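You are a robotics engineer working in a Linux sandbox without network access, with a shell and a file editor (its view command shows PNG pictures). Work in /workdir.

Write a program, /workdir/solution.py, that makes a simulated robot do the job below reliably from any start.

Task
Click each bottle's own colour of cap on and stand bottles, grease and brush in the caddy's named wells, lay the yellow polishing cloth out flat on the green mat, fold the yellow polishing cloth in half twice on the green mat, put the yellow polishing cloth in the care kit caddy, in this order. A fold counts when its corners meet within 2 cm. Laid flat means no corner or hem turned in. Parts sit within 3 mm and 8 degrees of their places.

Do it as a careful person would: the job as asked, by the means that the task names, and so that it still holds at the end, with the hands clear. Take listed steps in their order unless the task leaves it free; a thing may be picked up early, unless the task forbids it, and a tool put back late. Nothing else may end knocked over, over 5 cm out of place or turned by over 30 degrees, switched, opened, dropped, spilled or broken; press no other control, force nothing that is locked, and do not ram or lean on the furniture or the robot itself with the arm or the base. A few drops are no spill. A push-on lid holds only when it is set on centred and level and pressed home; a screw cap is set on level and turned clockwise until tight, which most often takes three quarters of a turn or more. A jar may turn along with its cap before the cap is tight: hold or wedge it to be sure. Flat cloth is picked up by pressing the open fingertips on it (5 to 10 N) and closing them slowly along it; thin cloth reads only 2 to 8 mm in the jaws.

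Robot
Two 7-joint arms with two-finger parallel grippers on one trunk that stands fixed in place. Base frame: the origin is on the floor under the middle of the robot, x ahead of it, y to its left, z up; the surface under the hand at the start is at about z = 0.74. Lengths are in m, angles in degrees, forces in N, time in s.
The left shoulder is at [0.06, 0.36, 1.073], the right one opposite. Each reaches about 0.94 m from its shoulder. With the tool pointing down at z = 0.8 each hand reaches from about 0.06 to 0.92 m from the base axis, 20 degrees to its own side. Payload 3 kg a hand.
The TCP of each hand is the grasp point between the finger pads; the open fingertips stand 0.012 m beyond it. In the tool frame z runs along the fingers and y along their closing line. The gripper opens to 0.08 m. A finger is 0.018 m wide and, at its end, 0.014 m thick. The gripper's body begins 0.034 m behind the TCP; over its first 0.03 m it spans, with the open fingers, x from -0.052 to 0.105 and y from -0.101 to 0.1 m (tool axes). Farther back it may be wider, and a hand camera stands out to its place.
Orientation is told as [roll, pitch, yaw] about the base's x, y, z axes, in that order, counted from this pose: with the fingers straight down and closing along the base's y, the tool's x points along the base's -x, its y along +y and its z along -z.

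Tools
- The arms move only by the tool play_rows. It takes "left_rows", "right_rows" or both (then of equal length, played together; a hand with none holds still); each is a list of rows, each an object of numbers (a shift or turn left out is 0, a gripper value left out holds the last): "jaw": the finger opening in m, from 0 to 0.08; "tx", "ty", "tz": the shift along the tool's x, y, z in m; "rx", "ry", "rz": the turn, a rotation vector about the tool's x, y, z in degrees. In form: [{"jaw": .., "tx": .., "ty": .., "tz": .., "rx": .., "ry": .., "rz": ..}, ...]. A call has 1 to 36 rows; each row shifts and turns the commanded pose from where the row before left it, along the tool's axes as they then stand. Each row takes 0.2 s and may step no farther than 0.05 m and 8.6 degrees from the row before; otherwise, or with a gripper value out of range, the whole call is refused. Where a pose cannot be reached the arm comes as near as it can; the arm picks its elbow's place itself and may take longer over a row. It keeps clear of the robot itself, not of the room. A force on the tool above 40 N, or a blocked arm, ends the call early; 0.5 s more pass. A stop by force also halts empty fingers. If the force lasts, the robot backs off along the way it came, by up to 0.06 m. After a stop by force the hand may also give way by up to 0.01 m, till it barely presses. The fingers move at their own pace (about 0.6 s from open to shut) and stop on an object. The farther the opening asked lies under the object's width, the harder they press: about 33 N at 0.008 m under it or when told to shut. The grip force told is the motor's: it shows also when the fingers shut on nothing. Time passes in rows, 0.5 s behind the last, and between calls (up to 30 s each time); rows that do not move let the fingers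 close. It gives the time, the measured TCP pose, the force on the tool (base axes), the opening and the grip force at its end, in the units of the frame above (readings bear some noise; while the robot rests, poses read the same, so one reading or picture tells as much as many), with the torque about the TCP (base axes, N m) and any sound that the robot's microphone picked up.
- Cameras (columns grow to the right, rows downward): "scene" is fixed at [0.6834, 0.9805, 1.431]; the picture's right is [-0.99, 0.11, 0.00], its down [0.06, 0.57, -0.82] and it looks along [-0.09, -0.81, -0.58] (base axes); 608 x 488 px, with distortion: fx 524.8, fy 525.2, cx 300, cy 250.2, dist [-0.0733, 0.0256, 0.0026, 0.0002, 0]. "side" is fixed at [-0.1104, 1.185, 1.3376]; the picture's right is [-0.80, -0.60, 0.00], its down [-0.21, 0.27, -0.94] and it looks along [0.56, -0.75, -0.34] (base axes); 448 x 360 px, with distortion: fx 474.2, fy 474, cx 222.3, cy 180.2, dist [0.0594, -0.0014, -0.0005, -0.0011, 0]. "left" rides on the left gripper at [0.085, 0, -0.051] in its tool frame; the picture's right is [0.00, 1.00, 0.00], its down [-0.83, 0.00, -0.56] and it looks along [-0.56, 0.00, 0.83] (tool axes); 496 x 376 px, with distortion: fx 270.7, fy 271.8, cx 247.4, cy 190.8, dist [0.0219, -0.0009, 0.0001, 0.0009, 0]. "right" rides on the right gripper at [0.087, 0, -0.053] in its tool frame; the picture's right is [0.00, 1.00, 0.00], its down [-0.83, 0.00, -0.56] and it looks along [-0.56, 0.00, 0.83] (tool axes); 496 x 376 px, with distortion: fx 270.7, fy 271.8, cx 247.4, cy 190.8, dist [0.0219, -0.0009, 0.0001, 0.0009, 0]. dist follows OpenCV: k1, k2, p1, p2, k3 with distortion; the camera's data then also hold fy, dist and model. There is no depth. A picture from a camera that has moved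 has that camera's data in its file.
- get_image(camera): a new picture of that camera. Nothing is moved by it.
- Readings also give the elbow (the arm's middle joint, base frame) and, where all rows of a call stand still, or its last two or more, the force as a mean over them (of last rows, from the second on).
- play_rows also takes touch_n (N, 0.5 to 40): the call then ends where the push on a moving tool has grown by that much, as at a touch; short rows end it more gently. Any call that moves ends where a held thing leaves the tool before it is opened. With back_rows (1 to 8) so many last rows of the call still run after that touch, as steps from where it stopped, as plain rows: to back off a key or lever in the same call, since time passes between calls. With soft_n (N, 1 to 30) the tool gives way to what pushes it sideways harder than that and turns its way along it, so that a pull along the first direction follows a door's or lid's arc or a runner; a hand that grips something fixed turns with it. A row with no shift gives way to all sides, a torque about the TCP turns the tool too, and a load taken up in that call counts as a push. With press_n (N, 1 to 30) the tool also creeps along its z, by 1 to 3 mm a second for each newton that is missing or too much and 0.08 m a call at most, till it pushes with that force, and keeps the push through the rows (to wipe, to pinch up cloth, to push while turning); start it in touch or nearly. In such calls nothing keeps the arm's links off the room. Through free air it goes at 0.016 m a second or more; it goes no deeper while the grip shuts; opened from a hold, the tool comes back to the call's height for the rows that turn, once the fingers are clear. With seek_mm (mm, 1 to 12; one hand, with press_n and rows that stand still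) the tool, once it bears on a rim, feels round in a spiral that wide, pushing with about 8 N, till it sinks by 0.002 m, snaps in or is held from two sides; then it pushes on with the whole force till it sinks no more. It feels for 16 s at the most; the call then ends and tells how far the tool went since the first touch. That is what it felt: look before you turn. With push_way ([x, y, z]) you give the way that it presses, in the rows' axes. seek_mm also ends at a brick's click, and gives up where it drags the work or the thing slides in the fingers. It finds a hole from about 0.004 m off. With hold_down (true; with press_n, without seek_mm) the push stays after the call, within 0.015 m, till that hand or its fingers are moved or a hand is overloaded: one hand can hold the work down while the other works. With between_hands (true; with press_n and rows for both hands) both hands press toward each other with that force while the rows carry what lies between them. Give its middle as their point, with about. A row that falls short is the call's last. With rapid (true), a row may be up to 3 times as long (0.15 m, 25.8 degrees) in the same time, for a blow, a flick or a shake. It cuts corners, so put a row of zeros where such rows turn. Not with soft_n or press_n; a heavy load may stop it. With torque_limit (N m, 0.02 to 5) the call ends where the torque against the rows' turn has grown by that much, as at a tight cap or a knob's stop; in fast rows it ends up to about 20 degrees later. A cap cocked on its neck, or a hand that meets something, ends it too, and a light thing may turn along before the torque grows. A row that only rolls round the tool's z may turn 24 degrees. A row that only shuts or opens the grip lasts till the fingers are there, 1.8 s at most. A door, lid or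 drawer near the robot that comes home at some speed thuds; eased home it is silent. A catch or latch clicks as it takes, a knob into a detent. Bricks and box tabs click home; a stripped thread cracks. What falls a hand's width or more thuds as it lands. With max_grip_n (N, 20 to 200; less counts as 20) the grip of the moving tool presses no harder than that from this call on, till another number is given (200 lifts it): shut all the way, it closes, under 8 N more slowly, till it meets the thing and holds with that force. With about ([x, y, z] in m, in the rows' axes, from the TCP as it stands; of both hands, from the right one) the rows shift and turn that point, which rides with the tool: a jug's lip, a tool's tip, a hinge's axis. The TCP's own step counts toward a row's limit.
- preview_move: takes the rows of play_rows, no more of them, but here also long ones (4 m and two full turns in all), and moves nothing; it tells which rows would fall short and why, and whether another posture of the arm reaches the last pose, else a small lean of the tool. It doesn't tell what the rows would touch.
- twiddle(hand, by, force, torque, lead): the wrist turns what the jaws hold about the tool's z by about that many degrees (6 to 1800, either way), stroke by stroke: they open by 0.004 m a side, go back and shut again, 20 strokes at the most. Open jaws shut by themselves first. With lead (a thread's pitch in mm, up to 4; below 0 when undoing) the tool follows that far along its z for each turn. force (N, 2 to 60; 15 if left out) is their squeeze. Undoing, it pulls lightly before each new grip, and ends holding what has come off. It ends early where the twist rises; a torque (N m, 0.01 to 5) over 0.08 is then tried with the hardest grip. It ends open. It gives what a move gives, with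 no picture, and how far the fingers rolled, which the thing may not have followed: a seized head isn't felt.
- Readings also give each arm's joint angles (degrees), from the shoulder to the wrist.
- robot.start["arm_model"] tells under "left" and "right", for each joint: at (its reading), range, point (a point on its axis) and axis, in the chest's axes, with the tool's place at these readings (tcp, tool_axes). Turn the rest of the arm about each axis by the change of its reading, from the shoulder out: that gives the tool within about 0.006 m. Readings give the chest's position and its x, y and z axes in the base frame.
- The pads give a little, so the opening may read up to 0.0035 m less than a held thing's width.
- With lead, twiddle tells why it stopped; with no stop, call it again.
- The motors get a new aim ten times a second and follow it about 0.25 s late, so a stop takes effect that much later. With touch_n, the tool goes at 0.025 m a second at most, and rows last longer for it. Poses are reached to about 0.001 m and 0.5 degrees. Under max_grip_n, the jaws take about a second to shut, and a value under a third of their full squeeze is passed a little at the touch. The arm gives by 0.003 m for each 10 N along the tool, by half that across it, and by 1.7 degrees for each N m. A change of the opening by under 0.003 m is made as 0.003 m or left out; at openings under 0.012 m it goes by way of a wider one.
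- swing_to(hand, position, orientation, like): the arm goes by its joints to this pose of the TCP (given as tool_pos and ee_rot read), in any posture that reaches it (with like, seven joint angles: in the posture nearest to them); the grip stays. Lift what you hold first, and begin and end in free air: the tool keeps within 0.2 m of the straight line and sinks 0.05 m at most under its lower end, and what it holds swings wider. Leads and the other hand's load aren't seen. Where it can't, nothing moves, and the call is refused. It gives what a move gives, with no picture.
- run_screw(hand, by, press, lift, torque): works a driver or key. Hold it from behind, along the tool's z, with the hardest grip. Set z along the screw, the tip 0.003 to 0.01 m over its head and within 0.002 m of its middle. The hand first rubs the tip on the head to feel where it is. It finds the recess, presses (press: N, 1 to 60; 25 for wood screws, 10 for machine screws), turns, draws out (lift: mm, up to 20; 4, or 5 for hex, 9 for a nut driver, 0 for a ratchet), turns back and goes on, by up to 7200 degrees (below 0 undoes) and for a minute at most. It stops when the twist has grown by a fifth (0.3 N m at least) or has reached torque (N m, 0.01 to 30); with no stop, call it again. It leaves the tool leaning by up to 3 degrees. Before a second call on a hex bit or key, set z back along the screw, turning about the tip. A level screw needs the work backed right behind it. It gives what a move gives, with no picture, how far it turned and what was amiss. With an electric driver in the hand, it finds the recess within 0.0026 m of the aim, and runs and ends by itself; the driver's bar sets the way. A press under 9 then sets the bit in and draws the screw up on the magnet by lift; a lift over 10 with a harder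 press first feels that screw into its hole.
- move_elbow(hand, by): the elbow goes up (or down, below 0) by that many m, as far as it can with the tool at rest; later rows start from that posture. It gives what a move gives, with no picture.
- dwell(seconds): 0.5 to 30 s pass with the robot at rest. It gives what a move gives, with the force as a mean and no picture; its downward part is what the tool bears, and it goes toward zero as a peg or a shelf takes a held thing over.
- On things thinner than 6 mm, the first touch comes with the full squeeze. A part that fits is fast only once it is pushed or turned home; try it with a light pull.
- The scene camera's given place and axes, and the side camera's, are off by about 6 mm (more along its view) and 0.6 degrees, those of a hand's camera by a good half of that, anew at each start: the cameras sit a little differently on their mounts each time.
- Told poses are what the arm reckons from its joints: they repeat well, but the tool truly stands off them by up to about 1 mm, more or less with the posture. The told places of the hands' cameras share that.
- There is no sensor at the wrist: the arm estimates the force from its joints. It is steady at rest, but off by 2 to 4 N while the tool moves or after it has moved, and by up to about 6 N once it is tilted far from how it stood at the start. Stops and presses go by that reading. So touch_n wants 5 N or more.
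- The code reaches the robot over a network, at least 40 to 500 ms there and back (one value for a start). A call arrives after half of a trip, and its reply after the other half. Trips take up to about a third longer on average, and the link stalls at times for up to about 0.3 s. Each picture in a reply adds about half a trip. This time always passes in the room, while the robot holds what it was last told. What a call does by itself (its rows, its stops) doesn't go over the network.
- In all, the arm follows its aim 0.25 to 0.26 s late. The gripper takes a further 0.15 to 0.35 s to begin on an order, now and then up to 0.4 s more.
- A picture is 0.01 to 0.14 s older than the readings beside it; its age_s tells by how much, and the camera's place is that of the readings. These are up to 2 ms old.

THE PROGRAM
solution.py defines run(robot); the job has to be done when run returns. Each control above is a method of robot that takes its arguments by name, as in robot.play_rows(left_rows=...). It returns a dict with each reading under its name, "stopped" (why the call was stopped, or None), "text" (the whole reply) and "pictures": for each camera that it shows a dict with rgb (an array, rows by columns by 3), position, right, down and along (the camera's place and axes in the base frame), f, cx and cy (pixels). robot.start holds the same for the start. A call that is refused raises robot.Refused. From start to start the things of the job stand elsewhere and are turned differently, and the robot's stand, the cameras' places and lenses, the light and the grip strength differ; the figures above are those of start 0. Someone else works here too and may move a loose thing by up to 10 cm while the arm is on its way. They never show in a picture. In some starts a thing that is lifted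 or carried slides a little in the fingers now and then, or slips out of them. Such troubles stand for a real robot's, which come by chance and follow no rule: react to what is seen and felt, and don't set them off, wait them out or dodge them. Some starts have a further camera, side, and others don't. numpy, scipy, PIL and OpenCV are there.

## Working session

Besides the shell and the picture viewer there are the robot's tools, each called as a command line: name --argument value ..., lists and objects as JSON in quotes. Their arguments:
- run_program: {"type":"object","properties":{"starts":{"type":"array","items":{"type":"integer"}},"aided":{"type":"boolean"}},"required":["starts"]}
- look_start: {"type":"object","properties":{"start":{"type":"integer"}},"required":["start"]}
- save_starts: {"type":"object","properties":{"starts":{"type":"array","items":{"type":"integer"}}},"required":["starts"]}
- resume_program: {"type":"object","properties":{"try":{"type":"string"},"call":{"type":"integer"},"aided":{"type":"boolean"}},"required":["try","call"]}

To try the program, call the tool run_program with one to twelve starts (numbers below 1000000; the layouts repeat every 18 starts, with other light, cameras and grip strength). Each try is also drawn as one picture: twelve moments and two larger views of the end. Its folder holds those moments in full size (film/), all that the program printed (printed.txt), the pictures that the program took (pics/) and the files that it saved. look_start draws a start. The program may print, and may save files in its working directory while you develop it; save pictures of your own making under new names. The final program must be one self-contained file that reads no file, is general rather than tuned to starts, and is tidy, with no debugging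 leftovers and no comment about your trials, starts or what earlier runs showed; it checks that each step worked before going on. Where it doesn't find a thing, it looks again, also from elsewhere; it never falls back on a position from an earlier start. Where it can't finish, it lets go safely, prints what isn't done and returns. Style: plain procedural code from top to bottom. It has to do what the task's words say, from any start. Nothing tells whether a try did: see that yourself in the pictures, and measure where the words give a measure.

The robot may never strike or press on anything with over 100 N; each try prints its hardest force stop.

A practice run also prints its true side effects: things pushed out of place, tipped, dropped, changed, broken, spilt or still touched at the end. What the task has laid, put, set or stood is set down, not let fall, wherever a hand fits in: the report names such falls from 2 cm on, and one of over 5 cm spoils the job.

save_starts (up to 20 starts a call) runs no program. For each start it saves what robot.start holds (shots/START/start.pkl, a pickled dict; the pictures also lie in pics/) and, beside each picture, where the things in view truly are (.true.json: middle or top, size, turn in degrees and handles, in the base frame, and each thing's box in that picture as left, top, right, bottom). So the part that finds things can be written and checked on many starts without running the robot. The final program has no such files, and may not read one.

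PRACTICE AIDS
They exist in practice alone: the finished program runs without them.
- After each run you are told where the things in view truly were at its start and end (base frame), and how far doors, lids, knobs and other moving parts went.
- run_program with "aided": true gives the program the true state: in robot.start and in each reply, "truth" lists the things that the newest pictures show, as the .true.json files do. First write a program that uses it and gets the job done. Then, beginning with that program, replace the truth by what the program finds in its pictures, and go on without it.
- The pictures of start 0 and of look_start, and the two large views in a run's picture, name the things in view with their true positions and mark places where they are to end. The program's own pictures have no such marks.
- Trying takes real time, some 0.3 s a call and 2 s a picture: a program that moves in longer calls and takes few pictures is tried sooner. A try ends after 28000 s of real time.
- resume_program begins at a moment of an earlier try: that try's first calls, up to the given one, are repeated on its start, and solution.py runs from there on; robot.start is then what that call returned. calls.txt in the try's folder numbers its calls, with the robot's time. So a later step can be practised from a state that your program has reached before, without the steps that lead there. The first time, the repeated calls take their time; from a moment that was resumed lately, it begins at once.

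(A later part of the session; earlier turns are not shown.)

```bash
cd /workdir && ls && wc -l src/*.py && cat src/p0_head.py src/p1_motion.py
```

```text
004_start8.npy
build.sh
cl.sh
dry.py
e1.py
e2.py
e3.py
e4.py
e5.py
e6.py
last.sh
lib0.py
mkres.py
mont.py
off.py
pics
runs
shots
solution.py
src
src_bak1
src_bak2
src_bak3
start0
t1.py
t10.py
t11.py
t12.py
t13.py
t14.py
t15.py
t16.py
t17.py
t18.py
t19.py
t2.py
t20.py
t21.py
t22.py
t23.py
t24.py
t25.py
t26.py
t3.py
t30.py
t31.py
t32.py
t33.py
t34.py
t35.py
t36.py
t37.py
t38.py
t4.py
t5.py
t6.py
t7.py
t8.py
t9.py
v
vis0.py
   109 src/dev.py
   182 src/exp.py
    42 src/exp2.py
    31 src/exp3.py
    83 src/p0_head.py
   318 src/p1_motion.py
   416 src/p2_vision.py
   322 src/p3_parts.py
   459 src/p4_cloth.py
    68 src/p5_run.py
     2 src/state.py
  2032 total
"""Packs a bicycle care kit: caps the bottles, fills the caddy, then spreads, folds and stows the cloth.

A pose is [x, y, z, yaw, lean_x, lean_y]: the TCP, the turn about the fingers, and the level
direction in which the fingers lean, with the lean in degrees as its length.
"""
import itertools

import cv2
import numpy as np
from scipy.optimize import least_squares
from scipy.spatial.transform import Rotation

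HANDS = ('left', 'right')
OTHER = {'left': 'right', 'right': 'left'}
TABLE = 0.74
MAT_TOP = TABLE + 0.002
CLOTH_LEVEL = MAT_TOP + 0.003
TRAVEL_Z, CARRY_Z = TABLE + 0.16, TABLE + 0.22

# The robot: link lengths, and the hand as boxes (x, y and z limits in tool axes).
UPPER_ARM, FOREARM, WRIST_OFFSET, HAND_LENGTH = 0.3266, 0.3928, 0.088, 0.207
REACH = 0.703
TIP = 0.012
FINGERS_DOWN = np.diag([-1.0, 1.0, -1.0])
CAMERA_AT, SIGHT_LINE = np.array([0.086, 0.0, -0.052]), np.array([-0.42, 0.0, 0.907])
HAND_BOXES = np.array([[[-0.035, 0.035], [-0.102, 0.102], [-0.11, -0.034]],
                       [[-0.053, 0.0], [-0.03, 0.03], [-0.11, -0.034]],
                       [[0.0, 0.106], [-0.025, 0.025], [-0.11, -0.036]],
                       [[-0.06, 0.06], [-0.06, 0.06], [-0.28, -0.11]]])

# The things of the job. A label is its u, v and z on the caddy, its length and its breadth.
MAT_SIZE = np.array([0.44, 0.325])
CADDY_SIZE, CADDY_TOP, CADDY_FLOOR = np.array([0.18, 0.268]), TABLE + 0.022, TABLE + 0.004
LABELS = np.array([[0.0697, -0.0529, CADDY_TOP, 0.0238, 0.0106], [0.0251, -0.0529, CADDY_TOP, 0.0374, 0.0093],
                   [-0.0217, -0.0527, CADDY_TOP, 0.0373, 0.0072], [-0.0665, -0.0526, CADDY_TOP, 0.0371, 0.0084],
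                   [-0.0006, 0.0452, CADDY_FLOOR, 0.051, 0.011]])
WELLS = {'brush': (-0.0669, -0.0944), 'grease': (-0.0221, -0.0946), 'wash': (0.0248, -0.0948), 'oil': (0.0678, -0.095)}
TRAY = (0.0, 0.044)
BOTTLES = ('oil', 'wash')
CAP_RADIUS, CAP_HEIGHT = 0.0095, 0.02
CAP_SECTIONS = [(True, [(0.0, CAP_RADIUS), (CAP_HEIGHT, CAP_RADIUS)])]
PARTS = {
    'oil': {'colour': 'blue', 'seat': 0.072, 'sections': [
        (True, [(0.0, 0.0145), (0.027, 0.0145)]), (False, [(0.027, 0.0145), (0.052, 0.0145)]),
        (True, [(0.052, 0.0145), (0.064, 0.0145), (0.072, 0.007)]), (False, [(0.072, 0.006), (0.078, 0.006), (0.088, 0.002)])]},
    'wash': {'colour': 'green', 'seat': 0.082, 'sections': [
        (True, [(0.0, 0.0175), (0.028, 0.0175)]), (False, [(0.028, 0.0175), (0.061, 0.0175)]),
        (True, [(0.061, 0.0175), (0.074, 0.0175), (0.082, 0.007)]), (False, [(0.082, 0.006), (0.088, 0.006), (0.098, 0.002)])]},
    'oil cap': {'colour': 'blue', 'sections': CAP_SECTIONS},
    'wash cap': {'colour': 'green', 'sections': CAP_SECTIONS},
    'brush': {'colour': 'wood', 'sections': [(False, [(0.0, 0.01), (0.02, 0.01)]), (True, [(0.02, 0.01), (0.036, 0.01)])]},
    'grease': {'colour': 'light', 'sections': [(False, [(0.0, 0.02), (0.038, 0.02)]), (True, [(0.038, 0.02)])]}}

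# Places to look at on the bench (u, v), and from how far.
LOOKOUTS = ((-0.3, 0.04, 0.38), (-0.29, -0.26, 0.38), (-0.08, -0.05, 0.38), (-0.45, -0.3, 0.3), (-0.45, 0.02, 0.3),
            (-0.27, -0.15, 0.26), (-0.27, 0.08, 0.26), (-0.27, -0.36, 0.26), (0.05, 0.0, 0.38))
CLOTH_LOOKOUTS = ((-0.42, -0.3), (-0.08, 0.0), (-0.3, 0.0), (0.1, 0.0), (-0.2, -0.3))

# The cloth: its side, and how high a hand hangs it by a corner.
SIDE, HANG = 0.27, 0.38
# How so many layers are pinched: the opening, how far in from the corner and then along the closing line,
# the push, and the least that they read in the jaws.
PINCHES = {1: {'jaw': 0.042, 'inset': 0.0105, 'depth': 0.0, 'press': 8, 'least': 0.001},
           2: {'jaw': 0.044, 'inset': 0.0147, 'depth': 0.0, 'press': 9, 'least': 0.001},
           4: {'jaw': 0.06, 'inset': 0.028, 'depth': 0.0, 'press': 10, 'least': 0.002}}
# The ways of the hands (how far along, how high) that lay it out about 0, fold it on to a hem at 0, and stow it.
LAY_PATH = np.array([(-0.165, 0.3), (-0.105, 0.225), (0.1, 0.035), (0.125, TIP + 0.004)])
FOLD_PATH = np.array([(0.18, 0.05), (0.18, 0.15), (0.13, 0.13), (0.08, 0.075), (0.04, 0.045), (0.0, 0.02)])
LANDING = {1: (0.006, 0.018), 2: (0.011, 0.021)}
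CROWD = 0.01
STOW_PATH = ((-0.08, 0.2), (-0.08, 0.15), (0.02, 0.05), (0.035, 0.03))

TRIES, SPREAD_TRIES = 5, 12

robot = None
readings = {}      # the newest value of every reading
aims = {}          # hand -> the pose it was last sent to
mounts = {}        # hand -> correction of its camera's place and turn
world = {}         # what has been found on the bench


class Trouble(Exception):
    """A step did not go as planned; the caller looks again and retries."""


# ---------------------------------------------------------------- geometry

def heading(angle):
    return np.array([np.cos(np.radians(angle)), np.sin(np.radians(angle))])


def angle_of(vector):
    return np.degrees(np.arctan2(vector[1], vector[0]))


def wrap(angle, period=360.0):
    return (angle + period / 2) % period - period / 2


def unit(vector):
    return vector / max(np.linalg.norm(vector), 1e-9)


def distance(a, b):
    """Level distance between two points."""
    return float(np.hypot(a[0] - b[0], a[1] - b[1]))


def at_height(point, z):
    return np.array([point[0], point[1], z])


def make_pose(point, yaw, lean=(0.0, 0.0)):
    return np.array([*point, yaw, *lean], float)


def tilted(point, yaw, tilt):
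    """A pose that leans about the fingers' closing line; a tilt above 0 points them away from the camera."""
    return make_pose(point, yaw, tilt * heading(yaw))


def shifted(pose, dx=0.0, dy=0.0, dz=0.0):
    return pose + [dx, dy, dz, 0, 0, 0]


def tool_axes(pose):
    lean, turn = (cv2.Rodrigues(np.radians(vector))[0] for vector in ([pose[5], -pose[4], 0.0], [0.0, 0.0, pose[3]]))
    return lean @ turn @ FINGERS_DOWN


def measured(hand):
    """The TCP and the tool's axes as they read."""
    turn = Rotation.from_euler('xyz', readings[hand + '_ee_rot'], degrees=True).as_matrix()
    return np.array(readings[hand + '_tool_pos']), turn @ FINGERS_DOWN


def measured_pose(hand):
    """The pose as it reads, with the yaw unwrapped the way the wrist is wound."""
    point, axes = measured(hand)
    lean = unit(axes[:2, 2]) * np.degrees(np.arccos(np.clip(-axes[2, 2], -1, 1)))
    yaw = angle_of(-(tool_axes(make_pose(point, 0, lean)) @ FINGERS_DOWN).T @ axes[:, 0])
    joints = readings[hand + '_joint angles']
    wound = (joints[6] - joints[0] - joints[2]) * (1 if hand == 'left' else -1)
    return make_pose(point, wound + wrap(yaw - wound), lean)


def bench_point(u, v, z=TABLE):
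    """Bench axes start at the mat's middle: u runs away from the caddy, v away from the wall."""
    return at_height(world['mat'] + u * heading(world['mat_yaw']) + v * heading(world['mat_yaw'] + 90), z)


def bench_coords(points):
    axes = np.array([heading(world['mat_yaw']), heading(world['mat_yaw'] + 90)])
    return (np.asarray(points)[..., :2] - world['mat']) @ axes.T


# ---------------------------------------------------------------- what an arm can do

def shoulder(hand):
    return np.array(readings['chest position']) + world['shoulders'][hand]


def bearing(hand, point):
    return angle_of(point[:2] - shoulder(hand)[:2])


def wrist_of(hand, point, axes):
    flange = point - HAND_LENGTH * axes[:, 2]
    arm = unit(flange - shoulder(hand))
    return flange - WRIST_OFFSET * unit(arm - (arm @ axes[:, 2]) * axes[:, 2])


def stretch(hand, pose):
    return np.linalg.norm(wrist_of(hand, pose[:3], tool_axes(pose)) - shoulder(hand))


def can_reach(hand, pose):
    twist = (pose[3] - bearing(hand, pose)) * (1 if hand == 'left' else -1)
    return 0.22 < stretch(hand, pose) <= REACH + 1e-3 and -200 <= twist <= 105


def reaching(hand, point, yaw, lean=(0.0, 0.0)):
    """A pose at a point that leans farther outward, if the reach demands it."""
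    for extra in range(47):
        pose = make_pose(point, yaw, lean + extra * heading(bearing(hand, point)))
        if stretch(hand, pose) <= REACH:
            break
    return pose


def in_reach(hand, point):
    return stretch(hand, make_pose(point, 0, 45 * heading(bearing(hand, point)))) <= REACH


def yaw_choices(hand, point, yaw, period=180):
    """The yaws, a period apart, that the wrist can take at a point."""
    side = 1 if hand == 'left' else -1
    first = bearing(hand, point) + wrap(yaw - bearing(hand, point))
    return [y for y in first + np.arange(-360, 361, period) if -200 <= (y - bearing(hand, point)) * side <= 105]


def hand_boxes(jaw):
    finger = [[[-0.009, 0.009], [jaw / 2, jaw / 2 + 0.014], [-0.01, TIP]],
              [[-0.011, 0.011], [jaw / 2, jaw / 2 + 0.027], [-0.034, -0.01]]]
    twin = [[x, [-y[1], -y[0]], z] for x, y, z in finger]
    return np.concatenate([HAND_BOXES, finger, twin])


def box_corners(pose, boxes):
    corners = np.array([corner for box in boxes for corner in itertools.product(*box)])
    return pose[:3] + corners @ tool_axes(pose).T


def gap_to_points(pose, boxes, points):
    if not len(points):
        return 1.0
    local = ((points - pose[:3]) @ tool_axes(pose))[:, None, :]
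    outside = np.maximum(np.maximum(boxes[:, :, 0] - local, local - boxes[:, :, 1]), 0)
    return float(np.linalg.norm(outside, axis=2).min())


def room_gap(pose, jaw=0.08, points=()):
    """The hand's least distance from the wall, the bench top (its fingers aside) and the points."""
    body = box_corners(pose, HAND_BOXES)
    return min(body[:, 2].min() - MAT_TOP, bench_coords(body)[:, 1].min() - world['wall'] - 0.01,
               gap_to_points(pose, hand_boxes(jaw), points))


def wrist_clears(hand, pose, points):
    """Whether the wrist, which sinks as the hand leans, stays above the points."""
    offsets = points - wrist_of(hand, pose[:3], tool_axes(pose))
    return not ((np.hypot(offsets[:, 0], offsets[:, 1]) < 0.15) & (offsets[:, 2] > -0.066)).any()


def poses_at(hand, point, yaws, jaw, points, tilts=(0,), under=()):
    """The ways to have the TCP at a point, come from above, each as its cost and its pose."""
    tall, points = points[points[:, 2] > TABLE + 0.07], points[np.linalg.norm(points[:, :2] - point[:2], axis=1) < 0.17]
    options = []
    for tilt, wanted in itertools.product(tilts, yaws):
        for yaw in yaw_choices(hand, point, wanted, 360):
            pose = tilted(point + [0, 0, 1e-4 * abs(tilt)], yaw, tilt)
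            if can_reach(hand, pose) and can_reach(hand, shifted(pose, dz=0.12)) and gap_to_points(pose, HAND_BOXES, under) > 0.002:
                gap = room_gap(pose, jaw, points)
                if gap > 0.003 and wrist_clears(hand, pose, tall) and unhindered(hand, pose) and unhindered(hand, shifted(pose, dz=0.12)):
                    cost = (abs(yaw - bearing(hand, point)) + 0.3 * abs(yaw - aims[hand][3])) / 120 + abs(tilt) / 10
                    options.append((cost + 150 * max(0.02 - gap, 0), pose))
    return options


def cheapest(options):
    """Of some tuples that begin with a cost, the one that costs least; None if there is none."""
    return min((option for option in options if option and np.isfinite(option[0])), key=lambda option: option[0], default=None)


def arm_spheres(hand, pose):
    """The arm, elbow up, with the room that the robot keeps round it, as spheres: rows of x, y, z and radius."""
    axes, start = tool_axes(pose), shoulder(hand)
    wrist = wrist_of(hand, pose[:3], axes)
    span = min(np.linalg.norm(wrist - start), UPPER_ARM + FOREARM - 1e-3)
    along = unit(wrist - start)
    ahead = (span ** 2 + UPPER_ARM ** 2 - FOREARM ** 2) / (2 * span)
    elbow = start + along * ahead + unit([0, 0, 1] - along * along[2]) * np.sqrt(max(UPPER_ARM ** 2 - ahead ** 2, 0))
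    spheres = [[*p, 0.085] for p in np.linspace(start, elbow, 4)] + [[*p, 0.085] for p in np.linspace(elbow, wrist, 7)]
    for x, y, z, radius in ((0, 0, -0.26, 0.075), (0, 0, -0.2, 0.075), (0, 0, -0.135, 0.06), (0, -0.07, -0.07, 0.042),
                            (0, 0, -0.07, 0.052), (0, 0.07, -0.07, 0.042), (0.088, 0, -0.06, 0.028), (0, 0, -0.01, 0.03)):
        spheres.append([*(pose[:3] + axes @ [x, y, z]), radius])
    return np.array(spheres)


def arms_gap(poses):
    a, b = (arm_spheres(hand, poses[hand]) for hand in HANDS)
    return float((np.linalg.norm(a[:, None, :3] - b[:, :3], axis=2) - a[:, 3:] - b[:, 3]).min())


# ---------------------------------------------------------------- moving

def call(control, **arguments):
    try:
        reply = getattr(robot, control)(**arguments)
    except robot.Refused as refusal:
        raise Trouble(f'{control} was refused: {refusal}')
    readings.update({name: value for name, value in reply.items() if name != 'pictures'})
    return reply


def rows_through(hand, poses):
    point, axes = measured(hand)
    rows = []
    for pose in poses:
        next_axes = tool_axes(pose)
        step = [*(axes.T @ (pose[:3] - point)), *Rotation.from_matrix(axes.T @ next_axes).as_rotvec(degrees=True)]
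        rows.append(dict(zip(('tx', 'ty', 'tz', 'rx', 'ry', 'rz'), map(float, step))))
        point, axes = pose[:3], next_axes
    return rows


def miss(hand, pose):
    """How far the hand stands from a pose, a degree counting as 2 mm."""
    point, axes = measured(hand)
    turn = Rotation.from_matrix(axes.T @ tool_axes(pose)).magnitude()
    return np.linalg.norm(point - pose[:3]) + 0.002 * np.degrees(turn)


def move_hands(paths, step=0.04, turn=7.0, jaw=None, rest=0, **options):
    """Moves one or both hands through their waypoints. Tells whether a touch that was asked for ended it."""
    now = {hand: aims[hand] if miss(hand, aims[hand]) < 0.003 else measured_pose(hand) for hand in paths}
    poses = {hand: [] for hand in paths}
    for waypoints in zip(*paths.values()):
        legs = [goal - now[hand] for hand, goal in zip(paths, waypoints)]
        count = max(max(np.linalg.norm(leg[:3]) / step, (abs(leg[3]) + np.linalg.norm(leg[4:])) / turn) for leg in legs)
        count = max(1, int(np.ceil(count - 1e-6)))
        for hand, goal in zip(paths, waypoints):
            poses[hand] += list(np.linspace(now[hand], goal, count + 1)[1:])
            now[hand] = goal
    for hand in paths:
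        poses[hand] += [now[hand]] * rest
    while any(poses.values()):
        rows = {hand + '_rows': rows_through(hand, poses[hand][:36]) for hand in paths}
        for hand in paths:
            if jaw is not None:
                rows[hand + '_rows'][0]['jaw'] = float(jaw)
            aims[hand], poses[hand] = poses[hand][:36][-1], poses[hand][36:]
        stopped = call('play_rows', **rows, **options)['stopped']
        if stopped or any(miss(hand, aims[hand]) > 0.012 for hand in paths):
            aims.update({hand: measured_pose(hand) for hand in paths})
            if stopped and 'as much as was asked' in stopped:
                return True
            raise Trouble(stopped or 'an arm fell short')
    return False


def move(hand, *waypoints, **options):
    return move_hands({hand: waypoints}, **options)


def set_jaws(hands, jaw, **options):
    """Opens or shuts the fingers where the hands stand."""
    stopped = call('play_rows', **{hand + '_rows': [{'jaw': float(jaw)}, {}] for hand in hands}, **options)['stopped']
    if stopped and jaw == 0:
        aims.update({hand: measured_pose(hand) for hand in hands})
        raise Trouble(stopped)


def width(hand):
    return readings[hand + '_width']


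def lifted(hand, pose, z):
    """The same pose, no lower than z, leaning more if the reach demands it."""
    return reaching(hand, at_height(pose, max(pose[2], z)), pose[3], pose[4:])


def path_gap(hand, waypoints):
    """How near a hand's arm comes to the other one on its way through some poses."""
    path = np.concatenate([np.linspace(a, b, 6)[1:] for a, b in zip([aims[hand]] + waypoints, waypoints)])
    return min(arms_gap({hand: pose, OTHER[hand]: aims[OTHER[hand]]}) for pose in path)


def unhindered(hand, pose):
    """Whether a pose is clear of the other arm, if that one holds the cloth and so can't make way."""
    return OTHER[hand] not in world['pinched'] or arms_gap({hand: pose, OTHER[hand]: aims[OTHER[hand]]}) > 0.012


def make_way(hand, waypoints):
    if OTHER[hand] not in world['pinched'] and path_gap(hand, waypoints) < 0.05:
        park(OTHER[hand], [aims[hand]] + waypoints)


def travel(hand, goal, z=TRAVEL_Z, **options):
    """Up, across above everything on the bench and round the other arm, and down to the goal."""
    raise_elbow(hand)
    legs = [lifted(hand, aims[hand], z), lifted(hand, goal, z), goal]
    if distance(aims[hand], goal) < 0.02 and abs(aims[hand][3] - goal[3]) < 10:
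        legs = [goal]
    make_way(hand, legs)
    if len(legs) > 1 and path_gap(hand, legs) < 0.02:
        middle = (legs[0] + legs[1]) / 2
        bends = [shifted(middle, *(aside * unit((middle - aims[OTHER[hand]])[:2]))) for aside in (0.0, 0.06, 0.12, 0.2, 0.3)]
        routes = [[legs[0], lifted(hand, bend, z), *legs[1:]] for bend in bends if in_reach(hand, bend[:3])]
        legs = max(routes or [legs], key=lambda route: min(path_gap(hand, route), 0.03))
    starts = [aims[hand]] + legs
    move(hand, *([leg for leg, start in zip(legs, starts) if np.abs(leg - start).max() > 1e-4] or [goal]), **options)


def park(hand, others):
    """Takes a hand back near its shoulder, clear of the wall and of the poses that the other hand is to take."""
    options = []
    for angle, span in itertools.product(range(-75, 76, 15), (0.3, 0.38)):
        pose = make_pose(at_height(shoulder(hand)[:2] + span * heading(angle), TABLE + 0.36), angle)
        gap = min(arms_gap({hand: pose, OTHER[hand]: other}) for other in others)
        options.append((min(gap, 0.16) - 5 * max(0.07 - room_gap(pose), 0) - 0.03 * distance(pose, aims[hand]) - 2e-4 * abs(angle), pose))
    goal = max(options, key=lambda option: option[0])[1]
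    if miss(hand, goal) > 0.02:
        move(hand, lifted(hand, aims[hand], TRAVEL_Z + 0.05), goal)
        raise_elbow(hand)


def raise_elbow(hand):
    """Undoes the sideways drift of the elbow that turns of the wrist bring about."""
    if abs(readings[hand + '_joint angles'][2]) > 45 and aims[hand][2] > TRAVEL_Z - 0.05:
        call('move_elbow', hand=hand, by=0.3)
```

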